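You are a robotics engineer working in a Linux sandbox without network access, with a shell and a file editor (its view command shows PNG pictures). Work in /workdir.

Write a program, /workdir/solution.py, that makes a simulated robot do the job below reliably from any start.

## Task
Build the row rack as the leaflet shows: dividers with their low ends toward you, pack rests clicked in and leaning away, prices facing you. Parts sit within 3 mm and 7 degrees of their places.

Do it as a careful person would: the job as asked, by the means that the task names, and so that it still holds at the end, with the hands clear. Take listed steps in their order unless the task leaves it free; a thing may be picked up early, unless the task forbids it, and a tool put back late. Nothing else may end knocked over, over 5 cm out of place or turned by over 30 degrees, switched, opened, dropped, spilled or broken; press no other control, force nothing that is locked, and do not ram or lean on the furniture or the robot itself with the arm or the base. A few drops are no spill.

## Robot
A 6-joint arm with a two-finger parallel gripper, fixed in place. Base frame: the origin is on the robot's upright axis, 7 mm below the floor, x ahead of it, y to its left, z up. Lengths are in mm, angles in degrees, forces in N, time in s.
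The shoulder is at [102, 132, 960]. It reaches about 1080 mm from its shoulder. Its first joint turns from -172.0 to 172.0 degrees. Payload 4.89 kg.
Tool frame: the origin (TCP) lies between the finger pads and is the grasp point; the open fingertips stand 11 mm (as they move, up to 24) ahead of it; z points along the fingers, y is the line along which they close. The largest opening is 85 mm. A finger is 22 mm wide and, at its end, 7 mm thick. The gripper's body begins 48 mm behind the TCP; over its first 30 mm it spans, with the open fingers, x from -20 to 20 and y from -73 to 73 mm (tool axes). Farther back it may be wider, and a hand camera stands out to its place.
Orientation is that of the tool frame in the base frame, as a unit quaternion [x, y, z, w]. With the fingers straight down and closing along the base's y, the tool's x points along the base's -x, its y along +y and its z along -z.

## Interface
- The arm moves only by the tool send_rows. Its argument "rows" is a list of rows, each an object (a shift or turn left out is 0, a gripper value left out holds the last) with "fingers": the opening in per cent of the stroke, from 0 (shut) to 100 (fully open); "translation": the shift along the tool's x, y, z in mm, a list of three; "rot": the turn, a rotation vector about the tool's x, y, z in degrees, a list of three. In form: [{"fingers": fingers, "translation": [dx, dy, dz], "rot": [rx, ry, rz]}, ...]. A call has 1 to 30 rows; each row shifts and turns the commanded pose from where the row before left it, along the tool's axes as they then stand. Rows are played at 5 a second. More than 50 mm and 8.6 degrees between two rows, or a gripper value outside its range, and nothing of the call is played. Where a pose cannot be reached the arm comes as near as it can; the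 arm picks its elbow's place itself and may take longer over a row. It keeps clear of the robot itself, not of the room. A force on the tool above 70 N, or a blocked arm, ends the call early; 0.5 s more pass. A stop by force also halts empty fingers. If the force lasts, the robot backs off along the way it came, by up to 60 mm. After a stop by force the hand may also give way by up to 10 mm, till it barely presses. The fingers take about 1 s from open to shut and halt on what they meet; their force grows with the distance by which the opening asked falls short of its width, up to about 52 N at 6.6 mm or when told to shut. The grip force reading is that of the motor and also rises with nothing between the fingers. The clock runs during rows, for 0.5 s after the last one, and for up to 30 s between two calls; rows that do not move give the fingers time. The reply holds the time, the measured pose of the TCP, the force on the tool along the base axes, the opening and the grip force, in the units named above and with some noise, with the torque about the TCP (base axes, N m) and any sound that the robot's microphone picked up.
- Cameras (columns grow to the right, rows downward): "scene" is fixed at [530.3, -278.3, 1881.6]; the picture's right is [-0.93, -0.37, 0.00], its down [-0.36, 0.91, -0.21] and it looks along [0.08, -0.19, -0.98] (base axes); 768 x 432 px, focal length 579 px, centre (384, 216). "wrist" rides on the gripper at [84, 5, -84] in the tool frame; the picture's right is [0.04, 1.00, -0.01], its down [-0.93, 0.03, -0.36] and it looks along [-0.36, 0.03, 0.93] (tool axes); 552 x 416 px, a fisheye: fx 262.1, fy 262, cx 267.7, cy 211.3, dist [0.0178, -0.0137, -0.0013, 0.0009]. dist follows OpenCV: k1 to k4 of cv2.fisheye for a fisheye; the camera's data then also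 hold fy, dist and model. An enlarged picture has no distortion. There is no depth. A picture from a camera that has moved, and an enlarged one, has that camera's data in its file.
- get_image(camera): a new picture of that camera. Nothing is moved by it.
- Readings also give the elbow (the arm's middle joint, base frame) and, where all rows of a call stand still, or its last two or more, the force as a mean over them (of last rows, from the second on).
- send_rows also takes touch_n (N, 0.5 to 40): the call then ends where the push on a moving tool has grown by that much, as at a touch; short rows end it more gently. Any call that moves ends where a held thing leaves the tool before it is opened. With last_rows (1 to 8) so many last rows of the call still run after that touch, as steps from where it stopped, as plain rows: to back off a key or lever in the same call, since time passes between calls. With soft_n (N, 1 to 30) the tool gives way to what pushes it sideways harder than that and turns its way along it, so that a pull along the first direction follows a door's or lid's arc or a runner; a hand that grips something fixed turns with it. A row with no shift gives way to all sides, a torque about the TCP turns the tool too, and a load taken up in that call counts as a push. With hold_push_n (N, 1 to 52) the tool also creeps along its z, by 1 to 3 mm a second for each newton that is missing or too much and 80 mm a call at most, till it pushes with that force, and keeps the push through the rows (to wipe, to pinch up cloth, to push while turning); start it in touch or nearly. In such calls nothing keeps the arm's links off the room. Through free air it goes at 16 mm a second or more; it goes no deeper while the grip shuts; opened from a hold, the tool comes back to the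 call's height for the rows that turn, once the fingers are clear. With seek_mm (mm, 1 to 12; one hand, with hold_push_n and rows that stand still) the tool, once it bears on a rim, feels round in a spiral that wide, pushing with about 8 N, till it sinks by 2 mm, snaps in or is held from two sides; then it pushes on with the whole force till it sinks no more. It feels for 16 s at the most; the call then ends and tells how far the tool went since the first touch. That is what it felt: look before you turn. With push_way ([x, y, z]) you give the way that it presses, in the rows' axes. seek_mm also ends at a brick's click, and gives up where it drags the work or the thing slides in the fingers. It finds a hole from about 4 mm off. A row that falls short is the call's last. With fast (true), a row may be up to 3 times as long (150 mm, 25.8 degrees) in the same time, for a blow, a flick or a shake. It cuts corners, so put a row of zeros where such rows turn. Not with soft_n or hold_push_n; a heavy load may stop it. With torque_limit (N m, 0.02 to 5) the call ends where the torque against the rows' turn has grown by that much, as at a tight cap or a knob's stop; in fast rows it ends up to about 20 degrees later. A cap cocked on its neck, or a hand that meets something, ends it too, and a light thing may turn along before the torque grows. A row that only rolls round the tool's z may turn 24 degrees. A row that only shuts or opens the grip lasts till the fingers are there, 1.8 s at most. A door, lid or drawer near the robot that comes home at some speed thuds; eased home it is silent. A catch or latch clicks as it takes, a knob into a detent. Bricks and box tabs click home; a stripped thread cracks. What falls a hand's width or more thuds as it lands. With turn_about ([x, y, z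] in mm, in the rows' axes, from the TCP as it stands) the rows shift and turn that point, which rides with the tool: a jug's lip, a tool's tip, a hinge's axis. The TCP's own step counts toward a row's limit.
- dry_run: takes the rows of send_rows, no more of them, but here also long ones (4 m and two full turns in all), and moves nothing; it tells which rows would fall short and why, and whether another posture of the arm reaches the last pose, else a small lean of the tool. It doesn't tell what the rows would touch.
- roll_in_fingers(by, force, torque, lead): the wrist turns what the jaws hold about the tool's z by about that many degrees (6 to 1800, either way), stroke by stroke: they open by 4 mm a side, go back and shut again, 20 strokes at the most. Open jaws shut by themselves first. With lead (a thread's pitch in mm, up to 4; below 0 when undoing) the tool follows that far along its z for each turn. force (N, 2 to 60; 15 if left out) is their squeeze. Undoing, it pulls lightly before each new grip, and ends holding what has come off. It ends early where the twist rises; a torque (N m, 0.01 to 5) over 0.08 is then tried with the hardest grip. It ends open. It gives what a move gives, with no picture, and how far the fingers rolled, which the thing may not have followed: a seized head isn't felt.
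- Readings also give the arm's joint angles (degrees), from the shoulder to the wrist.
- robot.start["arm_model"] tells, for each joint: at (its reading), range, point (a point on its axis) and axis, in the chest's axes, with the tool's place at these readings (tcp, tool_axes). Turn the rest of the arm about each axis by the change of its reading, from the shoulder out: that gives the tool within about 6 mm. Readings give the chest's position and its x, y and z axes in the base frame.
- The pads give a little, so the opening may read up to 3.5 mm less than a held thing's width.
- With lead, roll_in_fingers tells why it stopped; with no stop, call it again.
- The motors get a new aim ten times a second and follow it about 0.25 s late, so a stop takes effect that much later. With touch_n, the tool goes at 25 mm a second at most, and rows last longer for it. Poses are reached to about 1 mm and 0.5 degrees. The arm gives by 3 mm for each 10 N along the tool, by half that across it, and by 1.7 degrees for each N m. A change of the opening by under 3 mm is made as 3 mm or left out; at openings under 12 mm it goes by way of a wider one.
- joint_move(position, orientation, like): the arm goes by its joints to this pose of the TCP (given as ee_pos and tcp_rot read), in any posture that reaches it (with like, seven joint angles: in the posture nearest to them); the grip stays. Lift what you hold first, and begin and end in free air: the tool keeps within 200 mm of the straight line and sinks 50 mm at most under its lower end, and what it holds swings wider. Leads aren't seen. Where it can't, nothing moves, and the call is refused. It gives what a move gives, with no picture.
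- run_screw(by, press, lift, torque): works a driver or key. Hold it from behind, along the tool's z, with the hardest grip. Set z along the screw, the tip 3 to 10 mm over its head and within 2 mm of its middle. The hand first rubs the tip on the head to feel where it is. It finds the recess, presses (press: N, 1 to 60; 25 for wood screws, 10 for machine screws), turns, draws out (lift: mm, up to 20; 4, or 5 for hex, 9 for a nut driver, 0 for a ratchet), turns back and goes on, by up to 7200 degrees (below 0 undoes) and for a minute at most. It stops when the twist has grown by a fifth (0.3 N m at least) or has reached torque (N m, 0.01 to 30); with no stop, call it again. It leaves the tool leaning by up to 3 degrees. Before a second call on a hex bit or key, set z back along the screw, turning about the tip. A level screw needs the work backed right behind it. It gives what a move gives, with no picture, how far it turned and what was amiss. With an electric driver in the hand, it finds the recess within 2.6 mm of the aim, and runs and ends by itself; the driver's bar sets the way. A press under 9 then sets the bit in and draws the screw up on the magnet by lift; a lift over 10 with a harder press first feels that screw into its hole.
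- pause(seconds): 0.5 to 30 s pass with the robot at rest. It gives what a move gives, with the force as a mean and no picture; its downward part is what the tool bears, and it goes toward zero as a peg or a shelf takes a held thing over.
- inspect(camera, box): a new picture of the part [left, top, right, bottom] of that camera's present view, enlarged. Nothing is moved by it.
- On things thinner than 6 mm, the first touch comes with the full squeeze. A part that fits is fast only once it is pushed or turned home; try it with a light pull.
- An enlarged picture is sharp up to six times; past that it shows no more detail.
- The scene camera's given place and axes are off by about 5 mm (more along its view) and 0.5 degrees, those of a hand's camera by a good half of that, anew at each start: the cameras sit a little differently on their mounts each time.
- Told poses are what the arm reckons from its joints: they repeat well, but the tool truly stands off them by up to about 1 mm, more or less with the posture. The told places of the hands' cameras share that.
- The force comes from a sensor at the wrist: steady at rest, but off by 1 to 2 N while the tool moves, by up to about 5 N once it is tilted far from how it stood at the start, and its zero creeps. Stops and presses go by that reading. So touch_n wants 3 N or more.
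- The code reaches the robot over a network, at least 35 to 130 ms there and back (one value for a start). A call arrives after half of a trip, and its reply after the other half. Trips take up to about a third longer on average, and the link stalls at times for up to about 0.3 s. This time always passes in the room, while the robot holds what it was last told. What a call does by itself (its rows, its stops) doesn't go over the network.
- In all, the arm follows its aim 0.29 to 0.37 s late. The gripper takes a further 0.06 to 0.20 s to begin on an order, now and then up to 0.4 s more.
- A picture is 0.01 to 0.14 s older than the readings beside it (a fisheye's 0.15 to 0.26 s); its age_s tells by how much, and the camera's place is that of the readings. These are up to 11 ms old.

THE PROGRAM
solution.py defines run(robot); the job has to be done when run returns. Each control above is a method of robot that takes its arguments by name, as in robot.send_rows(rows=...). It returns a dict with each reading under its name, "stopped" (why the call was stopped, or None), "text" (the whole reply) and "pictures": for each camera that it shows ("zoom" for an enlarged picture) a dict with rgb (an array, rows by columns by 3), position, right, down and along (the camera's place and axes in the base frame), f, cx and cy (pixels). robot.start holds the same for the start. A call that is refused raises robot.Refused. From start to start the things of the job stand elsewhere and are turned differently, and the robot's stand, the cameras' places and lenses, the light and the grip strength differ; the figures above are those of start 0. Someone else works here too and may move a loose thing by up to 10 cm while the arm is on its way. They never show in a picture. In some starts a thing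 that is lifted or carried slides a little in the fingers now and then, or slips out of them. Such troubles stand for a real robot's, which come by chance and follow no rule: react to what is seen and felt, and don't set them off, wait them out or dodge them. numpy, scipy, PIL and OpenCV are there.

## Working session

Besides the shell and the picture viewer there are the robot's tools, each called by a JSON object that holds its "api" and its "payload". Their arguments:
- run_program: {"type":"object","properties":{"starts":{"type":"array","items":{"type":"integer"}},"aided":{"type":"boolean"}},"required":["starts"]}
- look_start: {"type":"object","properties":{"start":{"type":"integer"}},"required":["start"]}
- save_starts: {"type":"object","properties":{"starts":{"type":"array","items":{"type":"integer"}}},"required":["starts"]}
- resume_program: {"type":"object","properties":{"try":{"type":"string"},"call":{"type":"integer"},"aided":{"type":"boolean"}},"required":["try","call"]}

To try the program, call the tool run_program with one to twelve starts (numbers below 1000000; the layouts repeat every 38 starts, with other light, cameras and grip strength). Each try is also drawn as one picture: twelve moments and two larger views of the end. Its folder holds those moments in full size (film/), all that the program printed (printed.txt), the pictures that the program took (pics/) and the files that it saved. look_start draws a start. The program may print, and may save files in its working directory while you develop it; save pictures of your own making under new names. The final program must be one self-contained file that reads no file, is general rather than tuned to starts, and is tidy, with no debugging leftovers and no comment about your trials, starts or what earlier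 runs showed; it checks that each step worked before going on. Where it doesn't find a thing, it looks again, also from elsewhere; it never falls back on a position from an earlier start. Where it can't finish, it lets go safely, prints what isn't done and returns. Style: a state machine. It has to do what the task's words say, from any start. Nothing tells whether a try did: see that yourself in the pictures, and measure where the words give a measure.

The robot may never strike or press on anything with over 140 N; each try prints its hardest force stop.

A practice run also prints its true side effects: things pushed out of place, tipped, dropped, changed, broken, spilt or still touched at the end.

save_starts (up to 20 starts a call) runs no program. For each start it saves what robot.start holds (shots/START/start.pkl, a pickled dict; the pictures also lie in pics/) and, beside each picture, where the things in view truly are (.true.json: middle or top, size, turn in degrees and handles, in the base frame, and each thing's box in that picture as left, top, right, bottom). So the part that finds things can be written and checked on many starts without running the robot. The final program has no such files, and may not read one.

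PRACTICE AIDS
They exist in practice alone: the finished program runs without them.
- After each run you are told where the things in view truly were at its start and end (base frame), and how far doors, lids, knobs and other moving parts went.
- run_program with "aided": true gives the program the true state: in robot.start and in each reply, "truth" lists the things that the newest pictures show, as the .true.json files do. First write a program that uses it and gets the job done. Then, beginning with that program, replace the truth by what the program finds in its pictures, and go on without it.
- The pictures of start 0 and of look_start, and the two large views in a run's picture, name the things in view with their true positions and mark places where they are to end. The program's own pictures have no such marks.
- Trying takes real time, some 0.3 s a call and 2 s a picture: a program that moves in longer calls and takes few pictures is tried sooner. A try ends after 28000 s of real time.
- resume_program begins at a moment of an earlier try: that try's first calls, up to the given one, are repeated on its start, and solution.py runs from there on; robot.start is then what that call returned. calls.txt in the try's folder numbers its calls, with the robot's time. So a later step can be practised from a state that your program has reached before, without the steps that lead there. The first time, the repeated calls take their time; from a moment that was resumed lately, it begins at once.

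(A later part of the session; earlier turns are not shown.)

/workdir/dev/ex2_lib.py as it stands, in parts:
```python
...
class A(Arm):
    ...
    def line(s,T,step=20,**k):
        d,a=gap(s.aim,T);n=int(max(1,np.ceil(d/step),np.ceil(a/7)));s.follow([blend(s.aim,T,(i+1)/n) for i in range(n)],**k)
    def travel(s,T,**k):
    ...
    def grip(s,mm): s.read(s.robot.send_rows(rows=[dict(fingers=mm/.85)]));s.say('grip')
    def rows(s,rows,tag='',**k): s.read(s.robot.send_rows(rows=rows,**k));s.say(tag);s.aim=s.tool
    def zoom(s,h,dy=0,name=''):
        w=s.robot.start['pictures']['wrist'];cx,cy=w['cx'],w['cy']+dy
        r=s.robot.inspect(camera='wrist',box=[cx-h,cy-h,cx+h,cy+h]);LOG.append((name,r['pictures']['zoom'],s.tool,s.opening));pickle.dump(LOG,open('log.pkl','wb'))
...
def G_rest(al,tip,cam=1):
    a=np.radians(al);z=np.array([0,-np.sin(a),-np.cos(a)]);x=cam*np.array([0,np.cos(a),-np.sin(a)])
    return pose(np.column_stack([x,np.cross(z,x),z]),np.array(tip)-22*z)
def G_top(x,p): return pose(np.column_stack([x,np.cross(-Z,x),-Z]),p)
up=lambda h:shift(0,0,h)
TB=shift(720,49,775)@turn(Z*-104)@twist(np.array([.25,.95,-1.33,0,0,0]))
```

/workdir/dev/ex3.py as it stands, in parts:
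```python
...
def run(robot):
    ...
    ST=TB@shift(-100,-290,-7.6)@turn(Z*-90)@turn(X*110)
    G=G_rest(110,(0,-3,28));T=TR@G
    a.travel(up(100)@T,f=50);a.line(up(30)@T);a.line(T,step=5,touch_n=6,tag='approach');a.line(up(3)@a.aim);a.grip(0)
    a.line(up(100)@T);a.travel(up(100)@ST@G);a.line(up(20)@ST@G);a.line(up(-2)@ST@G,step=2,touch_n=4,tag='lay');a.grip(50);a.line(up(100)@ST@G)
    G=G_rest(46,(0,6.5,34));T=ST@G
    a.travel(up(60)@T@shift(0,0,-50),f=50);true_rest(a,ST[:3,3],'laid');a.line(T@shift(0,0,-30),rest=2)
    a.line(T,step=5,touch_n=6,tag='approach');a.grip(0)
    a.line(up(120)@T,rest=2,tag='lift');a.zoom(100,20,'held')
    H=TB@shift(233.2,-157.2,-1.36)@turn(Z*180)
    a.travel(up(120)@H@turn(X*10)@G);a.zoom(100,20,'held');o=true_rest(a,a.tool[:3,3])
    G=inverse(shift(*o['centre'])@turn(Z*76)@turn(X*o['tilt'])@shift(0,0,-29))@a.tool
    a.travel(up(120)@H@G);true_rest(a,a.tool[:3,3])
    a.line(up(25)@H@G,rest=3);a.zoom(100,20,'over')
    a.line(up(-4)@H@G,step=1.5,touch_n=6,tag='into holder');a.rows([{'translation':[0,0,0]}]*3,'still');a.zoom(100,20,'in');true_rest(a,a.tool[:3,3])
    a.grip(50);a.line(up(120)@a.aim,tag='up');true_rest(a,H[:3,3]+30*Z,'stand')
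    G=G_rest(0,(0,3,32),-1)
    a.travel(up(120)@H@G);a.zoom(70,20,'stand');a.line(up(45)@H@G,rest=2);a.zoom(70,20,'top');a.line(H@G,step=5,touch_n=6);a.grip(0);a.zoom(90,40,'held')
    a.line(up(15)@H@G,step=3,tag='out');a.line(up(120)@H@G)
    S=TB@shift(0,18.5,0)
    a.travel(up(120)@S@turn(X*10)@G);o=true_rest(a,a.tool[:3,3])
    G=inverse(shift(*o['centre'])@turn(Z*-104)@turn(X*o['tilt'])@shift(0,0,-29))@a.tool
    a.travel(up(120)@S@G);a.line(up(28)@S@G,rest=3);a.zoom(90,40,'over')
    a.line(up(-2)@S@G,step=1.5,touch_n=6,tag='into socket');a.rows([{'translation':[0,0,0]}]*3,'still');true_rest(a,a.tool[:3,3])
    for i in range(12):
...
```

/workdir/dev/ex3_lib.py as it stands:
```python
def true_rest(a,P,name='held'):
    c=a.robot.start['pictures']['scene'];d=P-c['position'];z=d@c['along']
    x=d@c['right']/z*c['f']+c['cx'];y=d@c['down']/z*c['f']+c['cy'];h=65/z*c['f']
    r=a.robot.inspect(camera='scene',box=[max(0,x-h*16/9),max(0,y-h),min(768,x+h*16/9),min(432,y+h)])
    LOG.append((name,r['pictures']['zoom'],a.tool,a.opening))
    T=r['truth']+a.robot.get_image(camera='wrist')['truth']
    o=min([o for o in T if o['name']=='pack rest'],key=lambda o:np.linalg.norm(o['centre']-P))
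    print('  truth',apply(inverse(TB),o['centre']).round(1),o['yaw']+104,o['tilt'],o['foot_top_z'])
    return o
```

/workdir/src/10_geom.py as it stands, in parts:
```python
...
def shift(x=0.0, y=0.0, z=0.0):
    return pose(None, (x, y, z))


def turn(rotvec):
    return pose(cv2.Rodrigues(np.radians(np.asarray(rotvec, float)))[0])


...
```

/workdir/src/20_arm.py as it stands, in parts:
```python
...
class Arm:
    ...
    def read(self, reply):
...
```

{"api": "resume_program", "payload": {"try": "012_start4", "call": 31, "aided": true}}

```text
start 4: the program ran to its end; ended at 118 s after 43 calls; force stops 0; side effects: rr rest2 is still touched; picture: runs/013_start4/film.png
truly, at the start (base frame, mm): row divider middle [722.0, 314.0, 796.0], turned 166.0 degrees; row divider middle [711.0, 268.0, 796.0], turned 166.0 degrees; row divider middle [609.0, -139.0, 796.0], turned 166.0 degrees; row divider middle [598.0, -185.0, 796.0], turned 166.0 degrees; price fence middle [581.0, 84.0, 782.0], turned 76.0 degrees; price fence middle [552.0, -32.0, 782.0], turned 76.0 degrees; price fence middle [610.0, 199.0, 782.0], turned 76.0 degrees; pack rest middle [815.0, 351.0, 761.0], turned -156.0 degrees; pack rest middle [675.0, -209.0, 764.0], turned 158.0 degrees; pack rest middle [514.0, -234.0, 756.0], turned -95.0 degrees; yellow t-shirt middle [689.0, -409.0, 786.0], its own corners (two of the hem, then the upper outer ends) [[610.0, -379.0, 750.0], [703.0, -384.0, 750.0], [681.0, -511.0, 750.0], [651.0, -322.0, 750.0]], the middle of its top edge [758.0, -497.0, 756.0], 17% lying open
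truly, at the end (base frame, mm): row divider middle [722.0, 314.0, 796.0], turned 166.0 degrees; row divider middle [711.0, 268.0, 796.0], turned 166.0 degrees; row divider middle [609.0, -139.0, 796.0], turned 166.0 degrees; row divider middle [598.0, -185.0, 796.0], turned 166.0 degrees; price fence middle [581.0, 84.0, 782.0], turned 76.0 degrees; price fence middle [553.0, -32.0, 782.0], turned 76.0 degrees; price fence middle [610.0, 199.0, 782.0], turned 76.0 degrees; pack rest middle [815.0, 351.0, 761.0], turned -156.0 degrees; pack rest middle [675.0, -209.0, 764.0], turned 158.0 degrees; pack rest middle [514.0, -140.0, 800.0], turned 77.0 degrees; row rack parts board middle [688.0, 57.0, 761.0], turned -104.0 degrees; row rack base middle [720.0, 49.0, 766.0], turned -104.0 degrees; yellow t-shirt middle [689.0, -409.0, 786.0], its own corners (two of the hem, then the upper outer ends) [[610.0, -379.0, 750.0], [703.0, -384.0, 750.0], [681.0, -511.0, 750.0], [651.0, -322.0, 750.0]], the middle of its top edge [758.0, -497.0, 756.0], 17% lying open
.4 -0.1] F [-1.2 -0.6 12.7] M [-0.02 -0.   -0.1 ] op 34.0 42.2  
push p [ 233.9 -182.3   57.9] err [-0.7 -0.2  5.9] [-0.1 -0.6 -0.1] F [-1.1 -1.  18.5] M [ 0.05  0.03 -0.1 ] op 34.0 41.8  
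push p [ 234.1 -182.2   57.9] err [-0.7 -0.4  7.4] [-0.2 -0.6 -0. ] F [-2.1 -2.5 21.7] M [ 0.04  0.11 -0.06] op 34.0 41.4  
push p [ 234.  -182.6   57.7] err [-1.  -0.3  8.7] [-0.2 -1.1 -0.1] F [-1.8 -1.6 25.8] M [ 0.11  0.15 -0.05] op 34.0 41.9  
  truth [ 232.7 -158.3   35.3] 180.0 2 [769.0, 848.0]
out p [ 233.6 -181.6   63. ] err [ 0.  -0.1  0. ] [-0.   0.4 -0.1] F [-0.5 -0.   1. ] M [-0.19 -0.06 -0.08] op 34.0 42.4  
  truth [ 233.7 -158.    39.3] 180.0 1 [774.0, 853.0]
try 0 1.5 p [ 234.  -180.2   58.2] err [-0.2 -0.4 11.2] [ 0.1  0.2 -0.2] F [-0.9  0.3  2.1] M [-0.17 -0.1  -0.09] op 34.0 41.8 stopped in row 1 
try 0 3 p [ 233.2 -178.1   48.4] err [0.6 0.1 1.4] [-0.3 -0.1  0.2] F [-0.8 -0.7  6.5] M [-0.21  0.01 -0.08] op 34.0 42.1  
try 0 -1.5 p [ 233.  -182.8   58. ] err [ 0.5  0.4 11. ] [-0.3  0.   0.1] F [-0.6  0.8  2.3] M [-0.18 -0.08 -0.1 ] op 34.0 41.9 stopped in row 1 
try 1.5 1.5 p [ 235.4 -180.7   58.1] err [-0.6 -0.3 11.1] [0.4 0.1 0.2] F [-0.2  0.   2.7] M [-0.19 -0.02 -0.06] op 34.0 42.0 stopped in row 1 
try -1.5 1.5 p [ 232.4 -179.2   56.8] err [ 0.9 -0.6  9.8] [ 0.  -0.4 -0.1] F [-0.3  0.2  2.5] M [-0.17 -0.08 -0.09] op 34.0 42.0 stopped in row 1 
  truth [ 231.3 -156.6   43.3] 180.0 0 [777.0, 856.0]
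off p [ 233.9 -184.    58.2] err [-0.2  0.7 11.2] [-0.1  0.5 -0.1] F [-0.7  0.3  2.3] M [-0.2  -0.1  -0.11] op 34.0 42.5 stopped in row 9 
seek p [ 233.8 -179.3   48.2]  F [-0.6 -0.5  8.8] M [-0.19 -0.11 -0.08] op 34.0 41.7 stopped in row 5: it sank and bears again, or is held from two sides; the commanded pose is now the measured one {'the tool went since the first touch': [4.9, -0.8, -9.9]}
t: 117.2
ee_pos: [490.3, -134.9, 821.9]
tcp_rot: [0.102, 0.922, -0.042, 0.372]
force: [0.8, 0.4, 2.1]
mean force: [-0.37, 0.68, 8.81]
wrist_torque: [-0.06, 0.21, -0.08]
opening: 34.0
gripper_force: 41.7
joint angles: [-48.3, 31.3, 0.0, 155.9, 225.4, 66.2, -27.3]
elbow: [211.9, -159.9, 1323.3]
joints allow a turn about the tool's z of: [200.0, -140.0]
the tool went since the first touch: [4.9, -0.8, -9.9]
chest position: [-0.0, -0.0, 960.1]
chest axes: [[1.0, 0.0, 0.0], [0.0, 1.0, 0.0], [0.0, 0.0, 1.0]]
stopped in row 5: it sank and bears again, or is held from two sides; the commanded pose is now the measured one
  truth [ 233.  -155.1   26.3] 181.0 2 [760.0, 839.0]
```

```bash
cd /workdir && tail -5 runs/013_start4/calls.txt; cat > dev/ex5.py <<'EOF'
def run(robot):
    robot.start.setdefault('pictures',{})
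    robot.start['pictures'].update(robot.get_image(camera='scene')['pictures']);robot.start['pictures'].update(robot.get_image(camera='wrist')['pictures'])
    a=A(robot);K=a.kinematics
    H=TB@shift(233.2,-155.5,-1.36)@turn(Z*180)
    a.line(up(1.5)@a.aim,tag='ease')
    a.grip(50);a.line(up(120)@a.aim,tag='up');true_rest(a,H[:3,3]+30*Z,'stand')
    for yaw in (0,70,-60,-110):
        a.travel(H@shift(0,0,50)@turn(Z*(180+yaw))@turn(X*20)@G_top(-Y,(0,-20,120)));a.zoom(60,-15,'stand')
    G=G_rest(0,(0,3,32),-1)
    a.travel(up(120)@H@G);a.zoom(70,20,'stand');a.line(up(45)@H@G,rest=2);a.zoom(70,20,'top');a.line(H@G,step=5,touch_n=6);a.grip(0);a.zoom(90,40,'held')
    a.line(up(15)@H@G,step=3,tag='out');a.line(up(120)@H@G)
    S=TB@shift(0,18.5-1.5,0)
    a.travel(up(120)@S@G);o=true_rest(a,a.tool[:3,3])
    a.line(up(28)@S@G,rest=3);a.zoom(90,40,'over')
    a.line(up(-2)@S@G,step=1.5,touch_n=6,tag='into socket');a.rows([{'translation':[0,0,0]}]*3,'still');true_rest(a,a.tool[:3,3])
    a.rows([{'translation':[0,0,0]}]*5,'seek',hold_push_n=9,seek_mm=4);true_rest(a,a.tool[:3,3])
    for i in range(12):
        a.line(up(-1.5)@a.aim,tag='push')
        if 'click' in a.reply['text']: print(a.reply['text'])
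        if a.force[2]>45:break
    a.zoom(90,40,'in');true_rest(a,a.tool[:3,3])
    for i in range(12):
        a.line(up(3)@a.aim,tag='pull')
        if a.force[2]<-3:break
    true_rest(a,a.tool[:3,3])
    a.grip(50);a.line(up(100)@a.aim,rest=2);a.zoom(60,0,'done');true_rest(a,S[:3,3]+30*Z,'done')
    for yaw in (0,80,-80):
        a.travel(S@shift(0,0,50)@turn(Z*yaw)@turn(X*25)@G_top(-Y,(0,-20,120)));a.zoom(60,-15,'done')
EOF
cat src/10_geom.py src/20_arm.py dev/ex2_lib.py dev/ex3_lib.py dev/ex5.py > solution.py
```

```text
70 103.0 s send_rows
71 117.2 s send_rows
72 117.3 s inspect
73 117.4 s get_image
74 117.5 s inspect
```

{"api": "resume_program", "payload": {"try": "013_start4", "call": 71, "aided": true}}

```text
start 4: the program ran to its end; ended at 229 s after 76 calls; force stops 0; side effects: none; picture: runs/014_start4/film.png
truly, at the start (base frame, mm): row divider middle [722.0, 314.0, 796.0], turned 166.0 degrees; row divider middle [711.0, 268.0, 796.0], turned 166.0 degrees; row divider middle [609.0, -139.0, 796.0], turned 166.0 degrees; row divider middle [598.0, -185.0, 796.0], turned 166.0 degrees; price fence middle [581.0, 84.0, 782.0], turned 76.0 degrees; price fence middle [552.0, -32.0, 782.0], turned 76.0 degrees; price fence middle [610.0, 199.0, 782.0], turned 76.0 degrees; pack rest middle [815.0, 351.0, 761.0], turned -156.0 degrees; pack rest middle [675.0, -209.0, 764.0], turned 158.0 degrees; pack rest middle [514.0, -234.0, 756.0], turned -95.0 degrees; yellow t-shirt middle [689.0, -409.0, 786.0], its own corners (two of the hem, then the upper outer ends) [[610.0, -379.0, 750.0], [703.0, -384.0, 750.0], [681.0, -511.0, 750.0], [651.0, -322.0, 750.0]], the middle of its top edge [758.0, -497.0, 756.0],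 17% lying open
truly, at the end (base frame, mm): row divider middle [722.0, 314.0, 796.0], turned 166.0 degrees; row divider middle [610.0, -139.0, 796.0], turned 166.0 degrees; row divider middle [598.0, -185.0, 796.0], turned 166.0 degrees; price fence middle [582.0, 84.0, 782.0], turned 76.0 degrees; price fence middle [553.0, -31.0, 782.0], turned 76.0 degrees; price fence middle [611.0, 200.0, 782.0], turned 76.0 degrees; pack rest middle [676.0, -209.0, 764.0], turned 158.0 degrees; pack rest middle [567.0, -153.0, 779.0], turned 78.0 degrees; row rack base middle [720.0, 50.0, 766.0], turned -104.0 degrees; row rack parts board middle [688.0, 58.0, 761.0], turned -104.0 degrees; row rack leaflet middle [948.0, -10.0, 883.0], turned -105.0 degrees
op 0.0 31.9  
push p [-2.3 21.8 24.7] err [0.  0.  7.5] [0. 0. 0.] F [ 0.7  0.1 25.3] M [-0.2  -0.06  0.04] op 0.0 32.2  
push p [-2.3 21.9 24.6] err [0.1 0.  8.9] [-0.1  0.1  0. ] F [-0.4 -3.  27.9] M [-0.23 -0.06  0.02] op 0.0 32.0  
push p [-2.3 21.8 24.6] err [ 0.   0.  10.4] [0. 0. 0.] F [ 0.8 -1.6 31.7] M [-0.25 -0.06  0.03] op 0.0 31.8  
push p [-2.3 21.9 24.6] err [ 0.1  0.  11.9] [0. 0. 0.] F [ 1.  -2.4 33.7] M [-0.26 -0.07  0.02] op 0.0 32.2  
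push p [-2.3 21.9 24.6] err [ 0.1  0.  13.4] [0. 0. 0.] F [ 1.  -3.3 37.9] M [-0.33 -0.09  0.06] op 0.0 32.2  
push p [-2.3 21.9 24.6] err [ 0.1  0.  14.9] [0. 0. 0.] F [ 1.3 -3.9 40.4] M [-0.37 -0.09  0.04] op 0.0 31.7  
push p [-2.3 21.9 24.6] err [ 0.1  0.  16.4] [0. 0. 0.] F [ 1.2 -5.1 44.5] M [-0.4  -0.12  0.02] op 0.0 31.2  
push p [-2.3 21.9 24.6] err [ 0.1  0.  17.9] [0. 0. 0.] F [ 1.2 -5.7 46.9] M [-0.42 -0.13  0.03] op 0.0 32.6  
  truth [260.7  18.8  -9.7] 262.0 110 [737.0, 792.0]
pull p [-2.3 21.9 24.6] err [ 0.1  0.  14.9] [0. 0. 0.] F [ 1.1 -4.5 42.5] M [-0.39 -0.11  0.04] op 0.0 32.3  
pull p [-2.3 21.9 24.6] err [ 0.1  0.  11.9] [0. 0. 0.] F [ 1.  -2.8 36.1] M [-0.32 -0.1   0.04] op 0.0 31.7  
pull p [-2.3 21.9 24.6] err [0.1 0.  8.9] [0. 0. 0.] F [ 0.5 -1.  29.7] M [-0.25 -0.1   0.03] op 0.0 31.6  
pull p [-2.3 21.9 24.7] err [0.1 0.  6. ] [0. 0. 0.] F [ 0.3  0.5 23. ] M [-0.15 -0.11  0.02] op 0.0 32.0  
pull p [-2.3 21.9 24.7] err [0.1 0.  3. ] [0. 0. 0.] F [ 0.1  2.6 16.7] M [-0.11 -0.09  0.05] op 0.0 31.8  
pull p [-2.3 21.9 24.7] err [0.1 0.  0. ] [0. 0. 0.] F [-0.1  4.1 10.3] M [-0.01 -0.05  0.02] op 0.0 31.8  
pull p [-2.3 20.8 24.6] err [-1.   0.2 -3.1] [-0.1  0.1  0. ] F [-0.7  2.5  4.3] M [-0.07  0.02  0.03] op 0.0 33.3  
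pull p [-2.8 20.3 25.9] err [-1.4  0.8 -4.8] [-0.1  0.2  0. ] F [0.5 0.6 0.4] M [-0.09  0.06  0.03] op 0.0 33.3  
pull p [-2.4 20.9 29.3] err [-0.9  0.3 -4.4] [-0.1  0.2  0. ] F [ 0.4  0.2 -0.3] M [-0.02  0.06  0.01] op 0.0 33.6  
pull p [-2.4 20.7 32.2] err [-1.1  0.4 -4.5] [-0.1  0.2  0. ] F [ 0.4  0.5 -0.3] M [-0.06  0.05 -0.01] op 0.0 33.3  
pull p [-2.2 20.7 35.1] err [-1.1  0.1 -4.6] [-0.1  0.2  0. ] F [ 0.3  0.3 -0.5] M [-0.04  0.03  0.01] op 0.0 33.7  
pull p [-2.2 20.7 37.7] err [-1.1  0.2 -5. ] [-0.1  0.2  0. ] F [ 0.4  0.2 -0.8] M [-0.06  0.06 -0.01] op 0.0 33.5  
  truth [ 232.8 -100.5    5.3] 182.0 107 [752.0, 805.0]
grip p [-2.3 20.8 37.8]  F [ 0.4  0.3 -0.7] M [-0.02  0.06 -0.01] op 49.6 0.1  
  truth [ 232.8 -100.5    5.3] 182.0 107 [752.0, 805.0]
```

```bash
cd /workdir && cat runs/014_start4/printed.txt
```

```text
ease p [ 232.  -184.7   14.6] err [ 0.8  0.7 -1.1] [-0.4 -0.1 -0.1] F [ 3.2 -6.6  5.5] M [-0.21 -0.15 -0.1 ] op 0.0 31.6  
grip p [ 231.9 -185.    14.6]  F [-0.7 -0.5  1.6] M [-0.19 -0.11 -0.11] op 50.0 0.1  
up p [ 231.7 -183.4  133.9] err [ 2.2  0.7 -1.8] [-0.4 -0.1 -0.1] F [-0.6  0.   0.7] M [-0.13 -0.08 -0.08] op 50.0 0.1  
  truth [ 232.8 -100.5    5.3] 182.0 107 [752.0, 805.0]
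grip p [ 231.9 -155.5   50.5]  F [0.4 0.3 0.5] M [-0.05  0.1   0.04] op 0.0 33.8  
out p [ 231.8 -155.8   65.4] err [ 2.9  0.7 -2.2] [ 0.5 -0.1 -0.3] F [ 0.3  0.3 -0.5] M [-0.04  0.07 -0.01] op 0.0 33.7  
  truth [ 232.8 -100.5    5.3] 182.0 107 [752.0, 805.0]
into socket p [-2.5 21.7 51.8] err [ 2.2  2.  -0.2] [-0.6  0.1 -0.4] F [0.5 0.  0.3] M [-0.04  0.07  0.02] op 0.0 33.0  
still p [-2.5 21.7 51.8]  F [0.5 0.2 0.3] M [-0.06  0.08  0.03] op 0.0 33.0  
  truth [ 232.8 -100.5    5.3] 182.0 107 [752.0, 805.0]
seek p [-2.3 21.8 24.7]  F [-0.   3.5  7.3] M [-0.01 -0.03  0.03] op 0.0 33.7  {'the tool went since the first touch': [-0.2, -0.1, 0.0]}
  truth [260.7  18.8  -9.7] 262.0 110 [737.0, 792.0]
push p [-2.3 21.8 24.7] err [0.  0.  1.5] [-0.1  0.1  0. ] F [-0.9  1.1 12.6] M [-0.07 -0.02  0.04] op 0.0 33.9  
push p [-2.3 21.8 24.7] err [0. 0. 3.] [-0.1  0.1  0. ] F [-1.   0.6 15.1] M [-0.09 -0.03  0.02] op 0.0 31.8  
push p [-2.3 21.8 24.7] err [0.  0.  4.5] [-0.1  0.1  0. ] F [-0.9 -0.6 19.3] M [-0.14 -0.06  0.02] op 0.0 32.4  
push p [-2.3 21.9 24.7] err [0.1 0.  6. ] [-0.1  0.1  0. ] F [-0.8 -1.3 21.3] M [-0.15 -0.06  0.03] op 0.0 31.9  
push p [-2.3 21.8 24.7] err [0.  0.  7.5] [0. 0. 0.] F [ 0.7  0.1 25.3] M [-0.2  -0.06  0.04] op 0.0 32.2  
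push p [-2.3 21.9 24.6] err [0.1 0.  8.9] [-0.1  0.1  0. ] F [-0.4 -3.  27.9] M [-0.23 -0.06  0.02] op 0.0 32.0  
push p [-2.3 21.8 24.6] err [ 0.   0.  10.4] [0. 0. 0.] F [ 0.8 -1.6 31.7] M [-0.25 -0.06  0.03] op 0.0 31.8  
push p [-2.3 21.9 24.6] err [ 0.1  0.  11.9] [0. 0. 0.] F [ 1.  -2.4 33.7] M [-0.26 -0.07  0.02] op 0.0 32.2  
push p [-2.3 21.9 24.6] err [ 0.1  0.  13.4] [0. 0. 0.] F [ 1.  -3.3 37.9] M [-0.33 -0.09  0.06] op 0.0 32.2  
push p [-2.3 21.9 24.6] err [ 0.1  0.  14.9] [0. 0. 0.] F [ 1.3 -3.9 40.4] M [-0.37 -0.09  0.04] op 0.0 31.7  
push p [-2.3 21.9 24.6] err [ 0.1  0.  16.4] [0. 0. 0.] F [ 1.2 -5.1 44.5] M [-0.4  -0.12  0.02] op 0.0 31.2  
push p [-2.3 21.9 24.6] err [ 0.1  0.  17.9] [0. 0. 0.] F [ 1.2 -5.7 46.9] M [-0.42 -0.13  0.03] op 0.0 32.6  
  truth [260.7  18.8  -9.7] 262.0 110 [737.0, 792.0]
pull p [-2.3 21.9 24.6] err [ 0.1  0.  14.9] [0. 0. 0.] F [ 1.1 -4.5 42.5] M [-0.39 -0.11  0.04] op 0.0 32.3  
pull p [-2.3 21.9 24.6] err [ 0.1  0.  11.9] [0. 0. 0.] F [ 1.  -2.8 36.1] M [-0.32 -0.1   0.04] op 0.0 31.7  
pull p [-2.3 21.9 24.6] err [0.1 0.  8.9] [0. 0. 0.] F [ 0.5 -1.  29.7] M [-0.25 -0.1   0.03] op 0.0 31.6  
pull p [-2.3 21.9 24.7] err [0.1 0.  6. ] [0. 0. 0.] F [ 0.3  0.5 23. ] M [-0.15 -0.11  0.02] op 0.0 32.0  
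pull p [-2.3 21.9 24.7] err [0.1 0.  3. ] [0. 0. 0.] F [ 0.1  2.6 16.7] M [-0.11 -0.09  0.05] op 0.0 31.8  
pull p [-2.3 21.9 24.7] err [0.1 0.  0. ] [0. 0. 0.] F [-0.1  4.1 10.3] M [-0.01 -0.05  0.02] op 0.0 31.8  
pull p [-2.3 20.8 24.6] err [-1.   0.2 -3.1] [-0.1  0.1  0. ] F [-0.7  2.5  4.3] M [-0.07  0.02  0.03] op 0.0 33.3  
pull p [-2.8 20.3 25.9] err [-1.4  0.8 -4.8] [-0.1  0.2  0. ] F [0.5 0.6 0.4] M [-0.09  0.06  0.03] op 0.0 33.3  
pull p [-2.4 20.9 29.3] err [-0.9  0.3 -4.4] [-0.1  0.2  0. ] F [ 0.4  0.2 -0.3] M [-0.02  0.06  0.01] op 0.0 33.6  
pull p [-2.4 20.7 32.2] err [-1.1  0.4 -4.5] [-0.1  0.2  0. ] F [ 0.4  0.5 -0.3] M [-0.06  0.05 -0.01] op 0.0 33.3  
pull p [-2.2 20.7 35.1] err [-1.1  0.1 -4.6] [-0.1  0.2  0. ] F [ 0.3  0.3 -0.5] M [-0.04  0.03  0.01] op 0.0 33.7  
pull p [-2.2 20.7 37.7] err [-1.1  0.2 -5. ] [-0.1  0.2  0. ] F [ 0.4  0.2 -0.8] M [-0.06  0.06 -0.01] op 0.0 33.5  
  truth [ 232.8 -100.5    5.3] 182.0 107 [752.0, 805.0]
grip p [-2.3 20.8 37.8]  F [ 0.4  0.3 -0.7] M [-0.02  0.06 -0.01] op 49.6 0.1  
  truth [ 232.8 -100.5    5.3] 182.0 107 [752.0, 805.0]
```

```bash
cd /workdir && python - <<'EOF'
s=open('dev/ex3.py').read()
s=s[:s.index("    a.line(up(-4)@H@G")].replace("233.2,-157.2","233.2,-155.2")
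s+="""    a.line(up(-4)@H@G,step=1.5,touch_n=6,tag='into holder')
    a.rows([{'translation':[0,0,0]}]*5,'seek',hold_push_n=10,seek_mm=5,push_way=list(-a.tool[2,:3]))
"""
t=open('dev/ex5.py').read()
s+=t[t.index("    a.line(up(1.5)"):]
open('dev/ex6.py','w').write(s)
EOF
cat src/10_geom.py src/20_arm.py dev/ex2_lib.py dev/ex6.py > solution.py
```

```text
(no output)
```

{"api": "run_program", "payload": {"starts": [4], "aided": true}}

```text
start 4: the program ran to its end; ended at 180 s after 105 calls; force stops 0; side effects: none; picture: runs/015_start4/film.png
truly, at the start (base frame, mm): row divider middle [722.0, 314.0, 796.0], turned 166.0 degrees; row divider middle [711.0, 268.0, 796.0], turned 166.0 degrees; row divider middle [609.0, -139.0, 796.0], turned 166.0 degrees; row divider middle [598.0, -185.0, 796.0], turned 166.0 degrees; price fence middle [581.0, 84.0, 782.0], turned 76.0 degrees; price fence middle [552.0, -32.0, 782.0], turned 76.0 degrees; price fence middle [610.0, 199.0, 782.0], turned 76.0 degrees; pack rest middle [815.0, 351.0, 761.0], turned -156.0 degrees; pack rest middle [675.0, -209.0, 764.0], turned 158.0 degrees; pack rest middle [514.0, -234.0, 756.0], turned -95.0 degrees; yellow t-shirt middle [689.0, -409.0, 786.0], its own corners (two of the hem, then the upper outer ends) [[610.0, -379.0, 750.0], [703.0, -384.0, 750.0], [681.0, -511.0, 750.0], [651.0, -322.0, 750.0]], the middle of its top edge [758.0, -497.0, 756.0], 17% lying open
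truly, at the end (base frame, mm): row divider middle [723.0, 314.0, 796.0], turned 166.0 degrees; row divider middle [609.0, -139.0, 796.0], turned 166.0 degrees; row divider middle [598.0, -185.0, 796.0], turned 166.0 degrees; price fence middle [582.0, 84.0, 782.0], turned 76.0 degrees; price fence middle [553.0, -31.0, 782.0], turned 76.0 degrees; price fence middle [610.0, 200.0, 782.0], turned 76.0 degrees; pack rest middle [676.0, -209.0, 764.0], turned 158.0 degrees; pack rest middle [469.0, -104.0, 769.0], turned 127.0 degrees; row rack base middle [714.0, 56.0, 766.0], turned -104.0 degrees; row rack parts board middle [688.0, 58.0, 761.0], turned -104.0 degrees; row rack leaflet middle [948.0, -10.0, 883.0], turned -105.0 degrees
-5.6 22.6] M [-0.08 -0.07 -0.03] op 0.0 31.7  
push p [-2.2 16.  24.6] err [0.  0.1 8.9] [-0.  -0.2  0. ] F [ 5.1 -6.9 27. ] M [-0.11 -0.05 -0.05] op 0.0 31.9  
push p [-2.2 16.  24.6] err [ 0.   0.1 10.4] [-0.  -0.2  0. ] F [ 5.1 -7.4 29.1] M [-0.14 -0.07 -0.05] op 0.0 31.9  
push p [-2.2 16.  24.6] err [ 0.   0.1 11.9] [-0.  -0.3 -0.1] F [ 5.4 -9.  33.4] M [-0.14 -0.08 -0.03] op 0.0 31.7  
push p [-2.3 16.  24.6] err [ 0.   0.2 13.4] [-0.  -0.3 -0.1] F [ 5.5 -9.8 35.4] M [-0.11 -0.06 -0.04] op 0.0 32.6  
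push p [-2.3 16.  24.5] err [ 0.   0.2 14.8] [-0.1 -0.5 -0.1] F [  5.5 -10.9  39.9] M [-0.14 -0.09 -0.07] op 0.0 31.8  
push p [-2.3 16.  24.5] err [ 0.   0.2 16.3] [-0.1 -0.5 -0.1] F [  5.5 -11.7  42.1] M [-0.12 -0.11 -0.03] op 0.0 31.9  
push p [-2.3 16.  24.5] err [ 0.   0.2 17.8] [-0.1 -0.6  0. ] F [  5.9 -13.1  46.4] M [-0.12 -0.09 -0.02] op 0.0 31.6  
  truth [261.   17.8  -9.7] 262.0 110 [737.0, 792.0]
pull p [-2.3 16.1 24.5] err [ 0.1  0.2 14.8] [-0.1 -0.5  0. ] F [  5.5 -10.9  39.9] M [-0.13 -0.09 -0.05] op 0.0 31.1  
pull p [-2.3 16.2 24.6] err [ 0.2  0.2 11.9] [-0.  -0.3 -0.1] F [ 5.2 -8.9 33.4] M [-0.11 -0.08 -0.06] op 0.0 31.5  
pull p [-2.3 16.2 24.6] err [0.2 0.2 8.9] [-0.  -0.2  0. ] F [ 4.8 -6.6 26.8] M [-0.13 -0.09 -0.04] op 0.0 32.2  
pull p [-2.4 16.2 24.6] err [0.3 0.2 5.9] [-0.  -0.1  0. ] F [ 4.8 -4.8 20.6] M [-0.07 -0.04 -0.04] op 0.0 31.8  
pull p [-2.4 16.2 24.6] err [0.3 0.2 2.9] [-0.  -0.1  0. ] F [ 4.  -2.6 14. ] M [-0.05 -0.12 -0.04] op 0.0 31.7  
pull p [-2.4 16.3 24.7] err [0.4 0.2 0. ] [-0.  -0.  -0.1] F [ 3.9 -0.5  7.6] M [-0.05 -0.06 -0.03] op 0.0 32.5  
pull p [-3.6 16.2 24.6] err [ 0.5  1.4 -3.1] [-0.2  0.1 -0.1] F [0.5 0.8 0.8] M [-0.11  0.14  0.  ] op 0.0 31.8  
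pull p [-3.2 16.  27.3] err [ 0.3  1.1 -3.4] [-0.2  0.1 -0.1] F [ 0.1  0.3 -0.5] M [-0.04  0.04  0.01] op 0.0 30.0  
pull p [-3.3 15.8 30.7] err [ 0.1  1.2 -3. ] [-0.2  0.1 -0.1] F [ 0.3  0.1 -0.3] M [0.01 0.04 0.  ] op 0.0 29.6  
pull p [-3.3 15.8 33.9] err [ 0.1  1.2 -2.8] [-0.2  0.1 -0.1] F [ 0.6  0.4 -0.5] M [-0.06  0.11  0.01] op 0.0 29.9  
pull p [-3.3 16.  37. ] err [ 0.3  1.2 -2.7] [-0.2  0.1 -0.1] F [ 0.2  0.5 -0.5] M [-0.07  0.03 -0.01] op 0.0 30.5  
pull p [-3.4 15.8 39.2] err [ 0.1  1.3 -3.5] [-0.2  0.1 -0.1] F [ 0.4 -0.  -0.3] M [-0.03  0.03 -0.02] op 0.0 29.6  
  truth [260.7  18.8  -9.7] 262.0 110 [737.0, 792.0]
grip p [-3.4 15.9 39.3]  F [ 0.4  0.3 -0.4] M [-0.08  0.02  0.  ] op 49.6 0.1  
  truth [260.7  18.8  -9.7] 262.0 110 [737.0, 792.0]
```

```bash
cd /workdir && cat runs/015_start4/printed.txt | head -50
```

```text
approach p [ 324.4 -130.     4.5] err [ 0.3 -0.   2.7] [-0.1  0.   0. ] F [0.5 0.3 0.8] M [-0.02  0.07  0.  ] op 50.3 0.1 stopped in row 6 
grip p [ 324.3 -130.4    7.9]  F [-0.3  0.2  0.3] M [-0.07 -0.06  0.02] op 34.4 42.0  
lay p [-125.5 -290.6    8.1] err [-0.5  0.4  8.1] [ 0.1 -0.2 -0. ] F [0.  0.6 1.2] M [-0.06  0.05  0.01] op 34.4 41.7 stopped in row 1 
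grip p [-125.5 -290.6    8.1]  F [0.2 0.5 0.7] M [-0.06  0.06  0.01] op 50.0 0.0  
  truth [-127.8 -291.4  -17.7] 270.0 110 [728.0, 783.0]
approach p [-153.9 -291.    -3.5] err [-1.   0.2  0. ] [ 0.   0.2 -0.1] F [-1.6 -0.1  0.7] M [-0.07 -0.14 -0.02] op 50.0 0.1  
grip p [-154.  -291.1   -3.5]  F [-1.6 -0.   1. ] M [-0.09 -0.1  -0.07] op 34.4 41.8  
lift p [-155.1 -290.3  116.4] err [-0.   1.2 -0.1] [0.2 0.2 0. ] F [-1.1 -0.2  0.7] M [-0.05 -0.12 -0.05] op 34.0 42.1  
  truth [ 231.8 -150.3  148.3] 180.0 9 [880.0, 963.0]
  truth [ 231.8 -154.4  148.3] 180.0 1 [883.0, 961.0]
into holder p [ 232.8 -176.8   53.8] err [0.6 0.6 9.9] [ 0.1 -0.3  0. ] F [-0.8  0.3  1.7] M [-0.23 -0.09 -0.1 ] op 34.0 41.2 stopped in row 1 
seek p [ 233.2 -177.8   45.5]  F [-1.1  1.2  8.6] M [ 0.16 -0.07 -0.19] op 34.4 42.1  {'the tool went since the first touch': [-0.9, 0.4, -0.2]}
ease p [ 233.  -177.8   45.6] err [ 0.1  0.2 -1.4] [ 0.2  0.1 -0.1] F [1.5 5.9 6.2] M [ 0.1  -0.14 -0.2 ] op 34.4 42.0  
grip p [ 232.9 -177.8   45.6]  F [-0.8  0.2  1.4] M [-0.23 -0.1  -0.12] op 50.0 0.0  
up p [ 232.6 -178.1  163.9] err [-0.1  0.6 -3.1] [0.  0.9 0.1] F [-0.6 -0.   0.7] M [-0.12 -0.05 -0.11] op 50.0 0.1  
  truth [ 232.7 -154.1   25.3] 180.0 0 [760.0, 838.0]
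grip p [ 233.  -159.2   49. ]  F [ 0.2 -0.1  0.3] M [0.03 0.05 0.  ] op 34.4 41.7  
out p [ 232.9 -159.5   63.6] err [-1.2  0.6 -4. ] [ 0.  -0.8 -0.1] F [ 0.5  0.2 -0.5] M [-0.05  0.06  0.  ] op 34.4 41.2  
 p [ 203.4 -116.4  175. ] err [-181.6 -164.4    1. ] [  1.1  -0.1 146.7] F [ 0.3 -0.1 -0.3] M [0.02 0.06 0.04] op 0.0 29.8 stopped in row 5: the held thing left the tool; the commanded pose is now the measured one {'heard': 'thud'}
  truth [ 211.1 -203.8   -1.7] 228.0 98 [749.0, 794.0]
into socket p [-0.2 20.8 52.1] err [0.8 0.  0.1] [0.  0.2 0.1] F [0.  0.3 0.5] M [-0.06 -0.    0.03] op 0.0 30.1  
still p [-0.2 20.8 52.1]  F [0.1 0.3 0.3] M [-0.05 -0.    0.02] op 0.0 30.3  
  truth [261.   17.8  -9.7] 262.0 110 [737.0, 792.0]
seek p [-2.1 16.  24.7]  F [-0.2  0.3  7.3] M [-0.06 -0.07 -0.04] op 0.0 32.1  {'the tool went since the first touch': [-3.2, 2.7, 0.0]}
  truth [261.   17.8  -9.7] 262.0 110 [737.0, 792.0]
push p [-2.2 16.  24.7] err [0.  0.1 1.5] [-0.  -0.1  0. ] F [ 4.3 -1.4  9.7] M [-0.02 -0.04 -0.04] op 0.0 32.2  
push p [-2.2 16.  24.6] err [0.  0.1 2.9] [-0.  -0.2  0. ] F [ 4.3 -2.7 14.1] M [-0.06 -0.06 -0.04] op 0.0 32.4  
push p [-2.2 16.  24.6] err [0.  0.1 4.4] [-0.  -0.2  0. ] F [ 4.5 -3.4 16. ] M [-0.07 -0.06  0.  ] op 0.0 31.8  
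push p [-2.2 16.  24.6] err [0.  0.1 5.9] [-0.  -0.2  0. ] F [ 4.5 -4.8 20.5] M [-0.1  -0.1  -0.03] op 0.0 32.0  
push p [-2.2 16.  24.6] err [0.  0.1 7.4] [-0.  -0.2  0. ] F [ 4.8 -5.6 22.6] M [-0.08 -0.07 -0.03] op 0.0 31.7  
push p [-2.2 16.  24.6] err [0.  0.1 8.9] [-0.  -0.2  0. ] F [ 5.1 -6.9 27. ] M [-0.11 -0.05 -0.05] op 0.0 31.9  
push p [-2.2 16.  24.6] err [ 0.   0.1 10.4] [-0.  -0.2  0. ] F [ 5.1 -7.4 29.1] M [-0.14 -0.07 -0.05] op 0.0 31.9  
push p [-2.2 16.  24.6] err [ 0.   0.1 11.9] [-0.  -0.3 -0.1] F [ 5.4 -9.  33.4] M [-0.14 -0.08 -0.03] op 0.0 31.7  
push p [-2.3 16.  24.6] err [ 0.   0.2 13.4] [-0.  -0.3 -0.1] F [ 5.5 -9.8 35.4] M [-0.11 -0.06 -0.04] op 0.0 32.6  
push p [-2.3 16.  24.5] err [ 0.   0.2 14.8] [-0.1 -0.5 -0.1] F [  5.5 -10.9  39.9] M [-0.14 -0.09 -0.07] op 0.0 31.8  
push p [-2.3 16.  24.5] err [ 0.   0.2 16.3] [-0.1 -0.5 -0.1] F [  5.5 -11.7  42.1] M [-0.12 -0.11 -0.03] op 0.0 31.9  
push p [-2.3 16.  24.5] err [ 0.   0.2 17.8] [-0.1 -0.6  0. ] F [  5.9 -13.1  46.4] M [-0.12 -0.09 -0.02] op 0.0 31.6  
  truth [261.   17.8  -9.7] 262.0 110 [737.0, 792.0]
pull p [-2.3 16.1 24.5] err [ 0.1  0.2 14.8] [-0.1 -0.5  0. ] F [  5.5 -10.9  39.9] M [-0.13 -0.09 -0.05] op 0.0 31.1  
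pull p [-2.3 16.2 24.6] err [ 0.2  0.2 11.9] [-0.  -0.3 -0.1] F [ 5.2 -8.9 33.4] M [-0.11 -0.08 -0.06] op 0.0 31.5  
pull p [-2.3 16.2 24.6] err [0.2 0.2 8.9] [-0.  -0.2  0. ] F [ 4.8 -6.6 26.8] M [-0.13 -0.09 -0.04] op 0.0 32.2  
pull p [-2.4 16.2 24.6] err [0.3 0.2 5.9] [-0.  -0.1  0. ] F [ 4.8 -4.8 20.6] M [-0.07 -0.04 -0.04] op 0.0 31.8  
pull p [-2.4 16.2 24.6] err [0.3 0.2 2.9] [-0.  -0.1  0. ] F [ 4.  -2.6 14. ] M [-0.05 -0.12 -0.04] op 0.0 31.7  
pull p [-2.4 16.3 24.7] err [0.4 0.2 0. ] [-0.  -0.  -0.1] F [ 3.9 -0.5  7.6] M [-0.05 -0.06 -0.03] op 0.0 32.5  
pull p [-3.6 16.2 24.6] err [ 0.5  1.4 -3.1] [-0.2  0.1 -0.1] F [0.5 0.8 0.8] M [-0.11  0.14  0.  ] op 0.0 31.8  
pull p [-3.2 16.  27.3] err [ 0.3  1.1 -3.4] [-0.2  0.1 -0.1] F [ 0.1  0.3 -0.5] M [-0.04  0.04  0.01] op 0.0 30.0  
pull p [-3.3 15.8 30.7] err [ 0.1  1.2 -3. ] [-0.2  0.1 -0.1] F [ 0.3  0.1 -0.3] M [0.01 0.04 0.  ] op 0.0 29.6  
pull p [-3.3 15.8 33.9] err [ 0.1  1.2 -2.8] [-0.2  0.1 -0.1] F [ 0.6  0.4 -0.5] M [-0.06  0.11  0.01] op 0.0 29.9  
pull p [-3.3 16.  37. ] err [ 0.3  1.2 -2.7] [-0.2  0.1 -0.1] F [ 0.2  0.5 -0.5] M [-0.07  0.03 -0.01] op 0.0 30.5  
pull p [-3.4 15.8 39.2] err [ 0.1  1.3 -3.5] [-0.2  0.1 -0.1] F [ 0.4 -0.  -0.3] M [-0.03  0.03 -0.02] op 0.0 29.6  
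```

```bash
cd /workdir && python - <<'EOF'
s=open('dev/ex6.py').read()
s=s.replace("    a=A(robot);K=a.kinematics\n","    a=A(robot);K=a.kinematics;print([o['centre'] for o in robot.start['truth']][:3])\n")
s=s.replace("a.line(up(120)@a.aim,tag='up');","a.line(up(120)@a.aim,tag='up',rest=2);a.aim=a.tool;")
s=s.replace("""'still');true_rest(a,a.tool[:3,3])
    a.rows([{'translation':[0,0,0]}]*5,'seek',hold_push_n=9,seek_mm=4);true_rest(a,a.tool[:3,3])""","""'still');true_rest(a,a.tool[:3,3])
    if a.opening<5: return
    if (a.tool-S@G)[2,3]>7.5: a.rows([{'translation':[0,0,0]}]*5,'seek',hold_push_n=9,seek_mm=4);true_rest(a,a.tool[:3,3])""")
s=s.replace("18.5-1.5","18.5-2.5").replace("-155.2","-154.5").replace("-155.5","-154.5")
open('dev/ex6.py','w').write(s)
EOF
cat src/10_geom.py src/20_arm.py dev/ex2_lib.py dev/ex6.py > solution.py
```

```text
(no output)
```

{"api": "run_program", "payload": {"starts": [42], "aided": true}}

```text
start 42: the program ran to its end; ended at 141 s after 100 calls; force stops 0; side effects: none; picture: runs/016_start42/film.png
truly, at the start (base frame, mm): row divider middle [722.0, 314.0, 796.0], turned 166.0 degrees; row divider middle [711.0, 268.0, 796.0], turned 166.0 degrees; row divider middle [609.0, -139.0, 796.0], turned 166.0 degrees; row divider middle [598.0, -185.0, 796.0], turned 166.0 degrees; price fence middle [581.0, 84.0, 782.0], turned 76.0 degrees; price fence middle [552.0, -32.0, 782.0], turned 76.0 degrees; price fence middle [610.0, 199.0, 782.0], turned 76.0 degrees; pack rest middle [815.0, 351.0, 761.0], turned -156.0 degrees; pack rest middle [675.0, -209.0, 764.0], turned 158.0 degrees; pack rest middle [514.0, -234.0, 756.0], turned -95.0 degrees; row rack parts board middle [688.0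, 57.0, 761.0], turned -104.0 degrees; row rack base middle [720.0, 49.0, 766.0], turned -104.0 degrees; row rack leaflet middle [948.0, -10.0, 883.0], turned -105.0 degrees
truly, at the end (base frame, mm): row divider middle [722.0, 314.0, 796.0], turned 166.0 degrees; row divider middle [711.0, 268.0, 796.0], turned 166.0 degrees; row divider middle [609.0, -139.0, 796.0], turned 166.0 degrees; row divider middle [598.0, -185.0, 796.0], turned 166.0 degrees; price fence middle [582.0, 84.0, 782.0], turned 76.0 degrees; price fence middle [553.0, -32.0, 782.0], turned 76.0 degrees; price fence middle [610.0, 199.0, 782.0], turned 76.0 degrees; pack rest middle [815.0, 351.0, 761.0], turned -156.0 degrees; pack rest middle [676.0, -209.0, 764.0], turned 158.0 degrees; pack rest middle [739.0, 44.0, 804.0], turned -104.0 degrees; row rack base middle [721.0, 49.0, 766.0], turned -104.0 degrees; row rack parts board middle [688.0, 57.0, 761.0], turned -104.0 degrees; row rack leaflet middle [948.0, -10.0, 883.0], turned -105.0 degrees
 0.2, -8.3]}
  truth [ 0.2 17.7 31.3] 0.0 0 [766.0, 844.0]
push p [-0.2 21.4 58.7] err [ 0.2 -0.1  1.4] [-0.  -0.1 -0. ] F [-0.3 -0.4  4. ] M [-0.03 -0.05  0.01] op 34.6 42.6  
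push p [-0.1 21.7 58.7] err [ 0.4 -0.2  2.9] [-0.  -0.1 -0. ] F [-0.3 -0.8  6.6] M [-0.01 -0.05  0.01] op 34.6 42.6  
push p [-0.3 21.9 58.6] err [ 0.7 -0.1  4.3] [0. 0. 0.] F [-0.3 -1.8 10.5] M [-0.07 -0.05  0.02] op 34.6 42.7  
push p [-0.3 22.  58.6] err [ 0.8 -0.1  5.8] [0. 0. 0.] F [-0.3 -2.8 13.1] M [-0.11 -0.09  0.01] op 34.6 43.1  
push p [-0.4 22.1 58.6] err [0.9 0.  7.3] [0. 0. 0.] F [-0.1 -3.4 15.1] M [-0.16 -0.06  0.  ] op 34.6 42.8  
push p [-0.5 22.2 58.5] err [1.  0.  8.7] [0.  0.1 0. ] F [ 0.1 -4.  19.1] M [-0.27 -0.08 -0.01] op 34.6 42.2  
push p [-0.5 22.2 58.4] err [ 1.   0.  10.1] [0.  0.1 0. ] F [ 0.3 -4.5 21.3] M [-0.33 -0.05 -0.01] op 34.6 43.3  
push p [-0.7 21.5 57.1] err [ 0.4  0.4 10.3] [ 0.2 -0.1 -0. ] F [ 0.  -8.3 24.7] M [ 0.05 -0.33 -0.03] op 34.6 42.8  {'heard': 'snap'}
push p [-0.7 21.5 57.1] err [ 0.4  0.4 11.8] [ 0.2 -0.3 -0. ] F [ 0.3 -6.5 25.9] M [-0.19 -0.18 -0.01] op 34.6 43.1  
push p [-0.7 21.5 57.1] err [ 0.4  0.4 13.3] [ 0.3 -0.3 -0. ] F [ 0.5 -8.  30.1] M [-0.21 -0.21  0.01] op 34.6 42.6  
push p [-0.7 21.5 57.1] err [ 0.4  0.4 14.8] [ 0.3 -0.3 -0. ] F [ 0.9 -8.5 32.1] M [-0.22 -0.16  0.  ] op 34.6 42.7  
push p [-0.7 21.5 57.1] err [ 0.4  0.4 16.3] [ 0.3 -0.4 -0.1] F [  0.9 -10.4  36.7] M [-0.22 -0.2   0.02] op 34.6 42.9  
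  truth [-1.  18.5 30.3] 0.0 0 [765.0, 843.0]
pull p [-0.7 21.6 57.1] err [ 0.5  0.4 13.3] [ 0.3 -0.4 -0.1] F [ 0.5 -8.3 29.8] M [-0.16 -0.22  0.03] op 34.6 43.2  
pull p [-0.7 21.6 57.1] err [ 0.5  0.4 10.3] [ 0.3 -0.4 -0.1] F [ 0.7 -7.1 23.6] M [-0.05 -0.16  0.06] op 34.6 43.5  
pull p [-0.7 21.6 57.1] err [0.5 0.4 7.3] [ 0.2 -0.3 -0.1] F [ 0.5 -5.6 17.1] M [ 0.02 -0.14  0.09] op 33.9 42.3  
pull p [-0.7 21.6 57.1] err [0.5 0.4 4.3] [ 0.2 -0.3 -0.1] F [ 0.2 -3.6 11. ] M [ 0.05 -0.14  0.08] op 33.9 42.8  
pull p [-0.7 21.7 57.2] err [0.6 0.4 1.4] [ 0.2 -0.3 -0.1] F [-0.2 -2.   4.7] M [ 0.12 -0.17  0.07] op 34.6 42.7  
pull p [-0.7 21.7 57.2] err [ 0.6  0.4 -1.6] [ 0.2 -0.3 -0.1] F [-0.4 -0.5 -2.1] M [ 0.2  -0.18  0.08] op 34.6 42.8  
pull p [-0.7 21.5 57.8] err [ 0.4  0.4 -4. ] [ 0.1 -0.2 -0. ] F [ 0.  -0.2 -9. ] M [ 0.22 -0.06  0.01] op 34.6 43.0  
  truth [-1.  18.5 31.3] 0.0 0 [765.0, 844.0]
grip p [-0.6 22.  57.3]  F [ 0.1 -0.2 -0.1] M [ 0.03 -0.03  0.02] op 49.9 0.0  
  truth [ 0.  18.7 30.3] 0.0 0 [765.0, 843.0]
```

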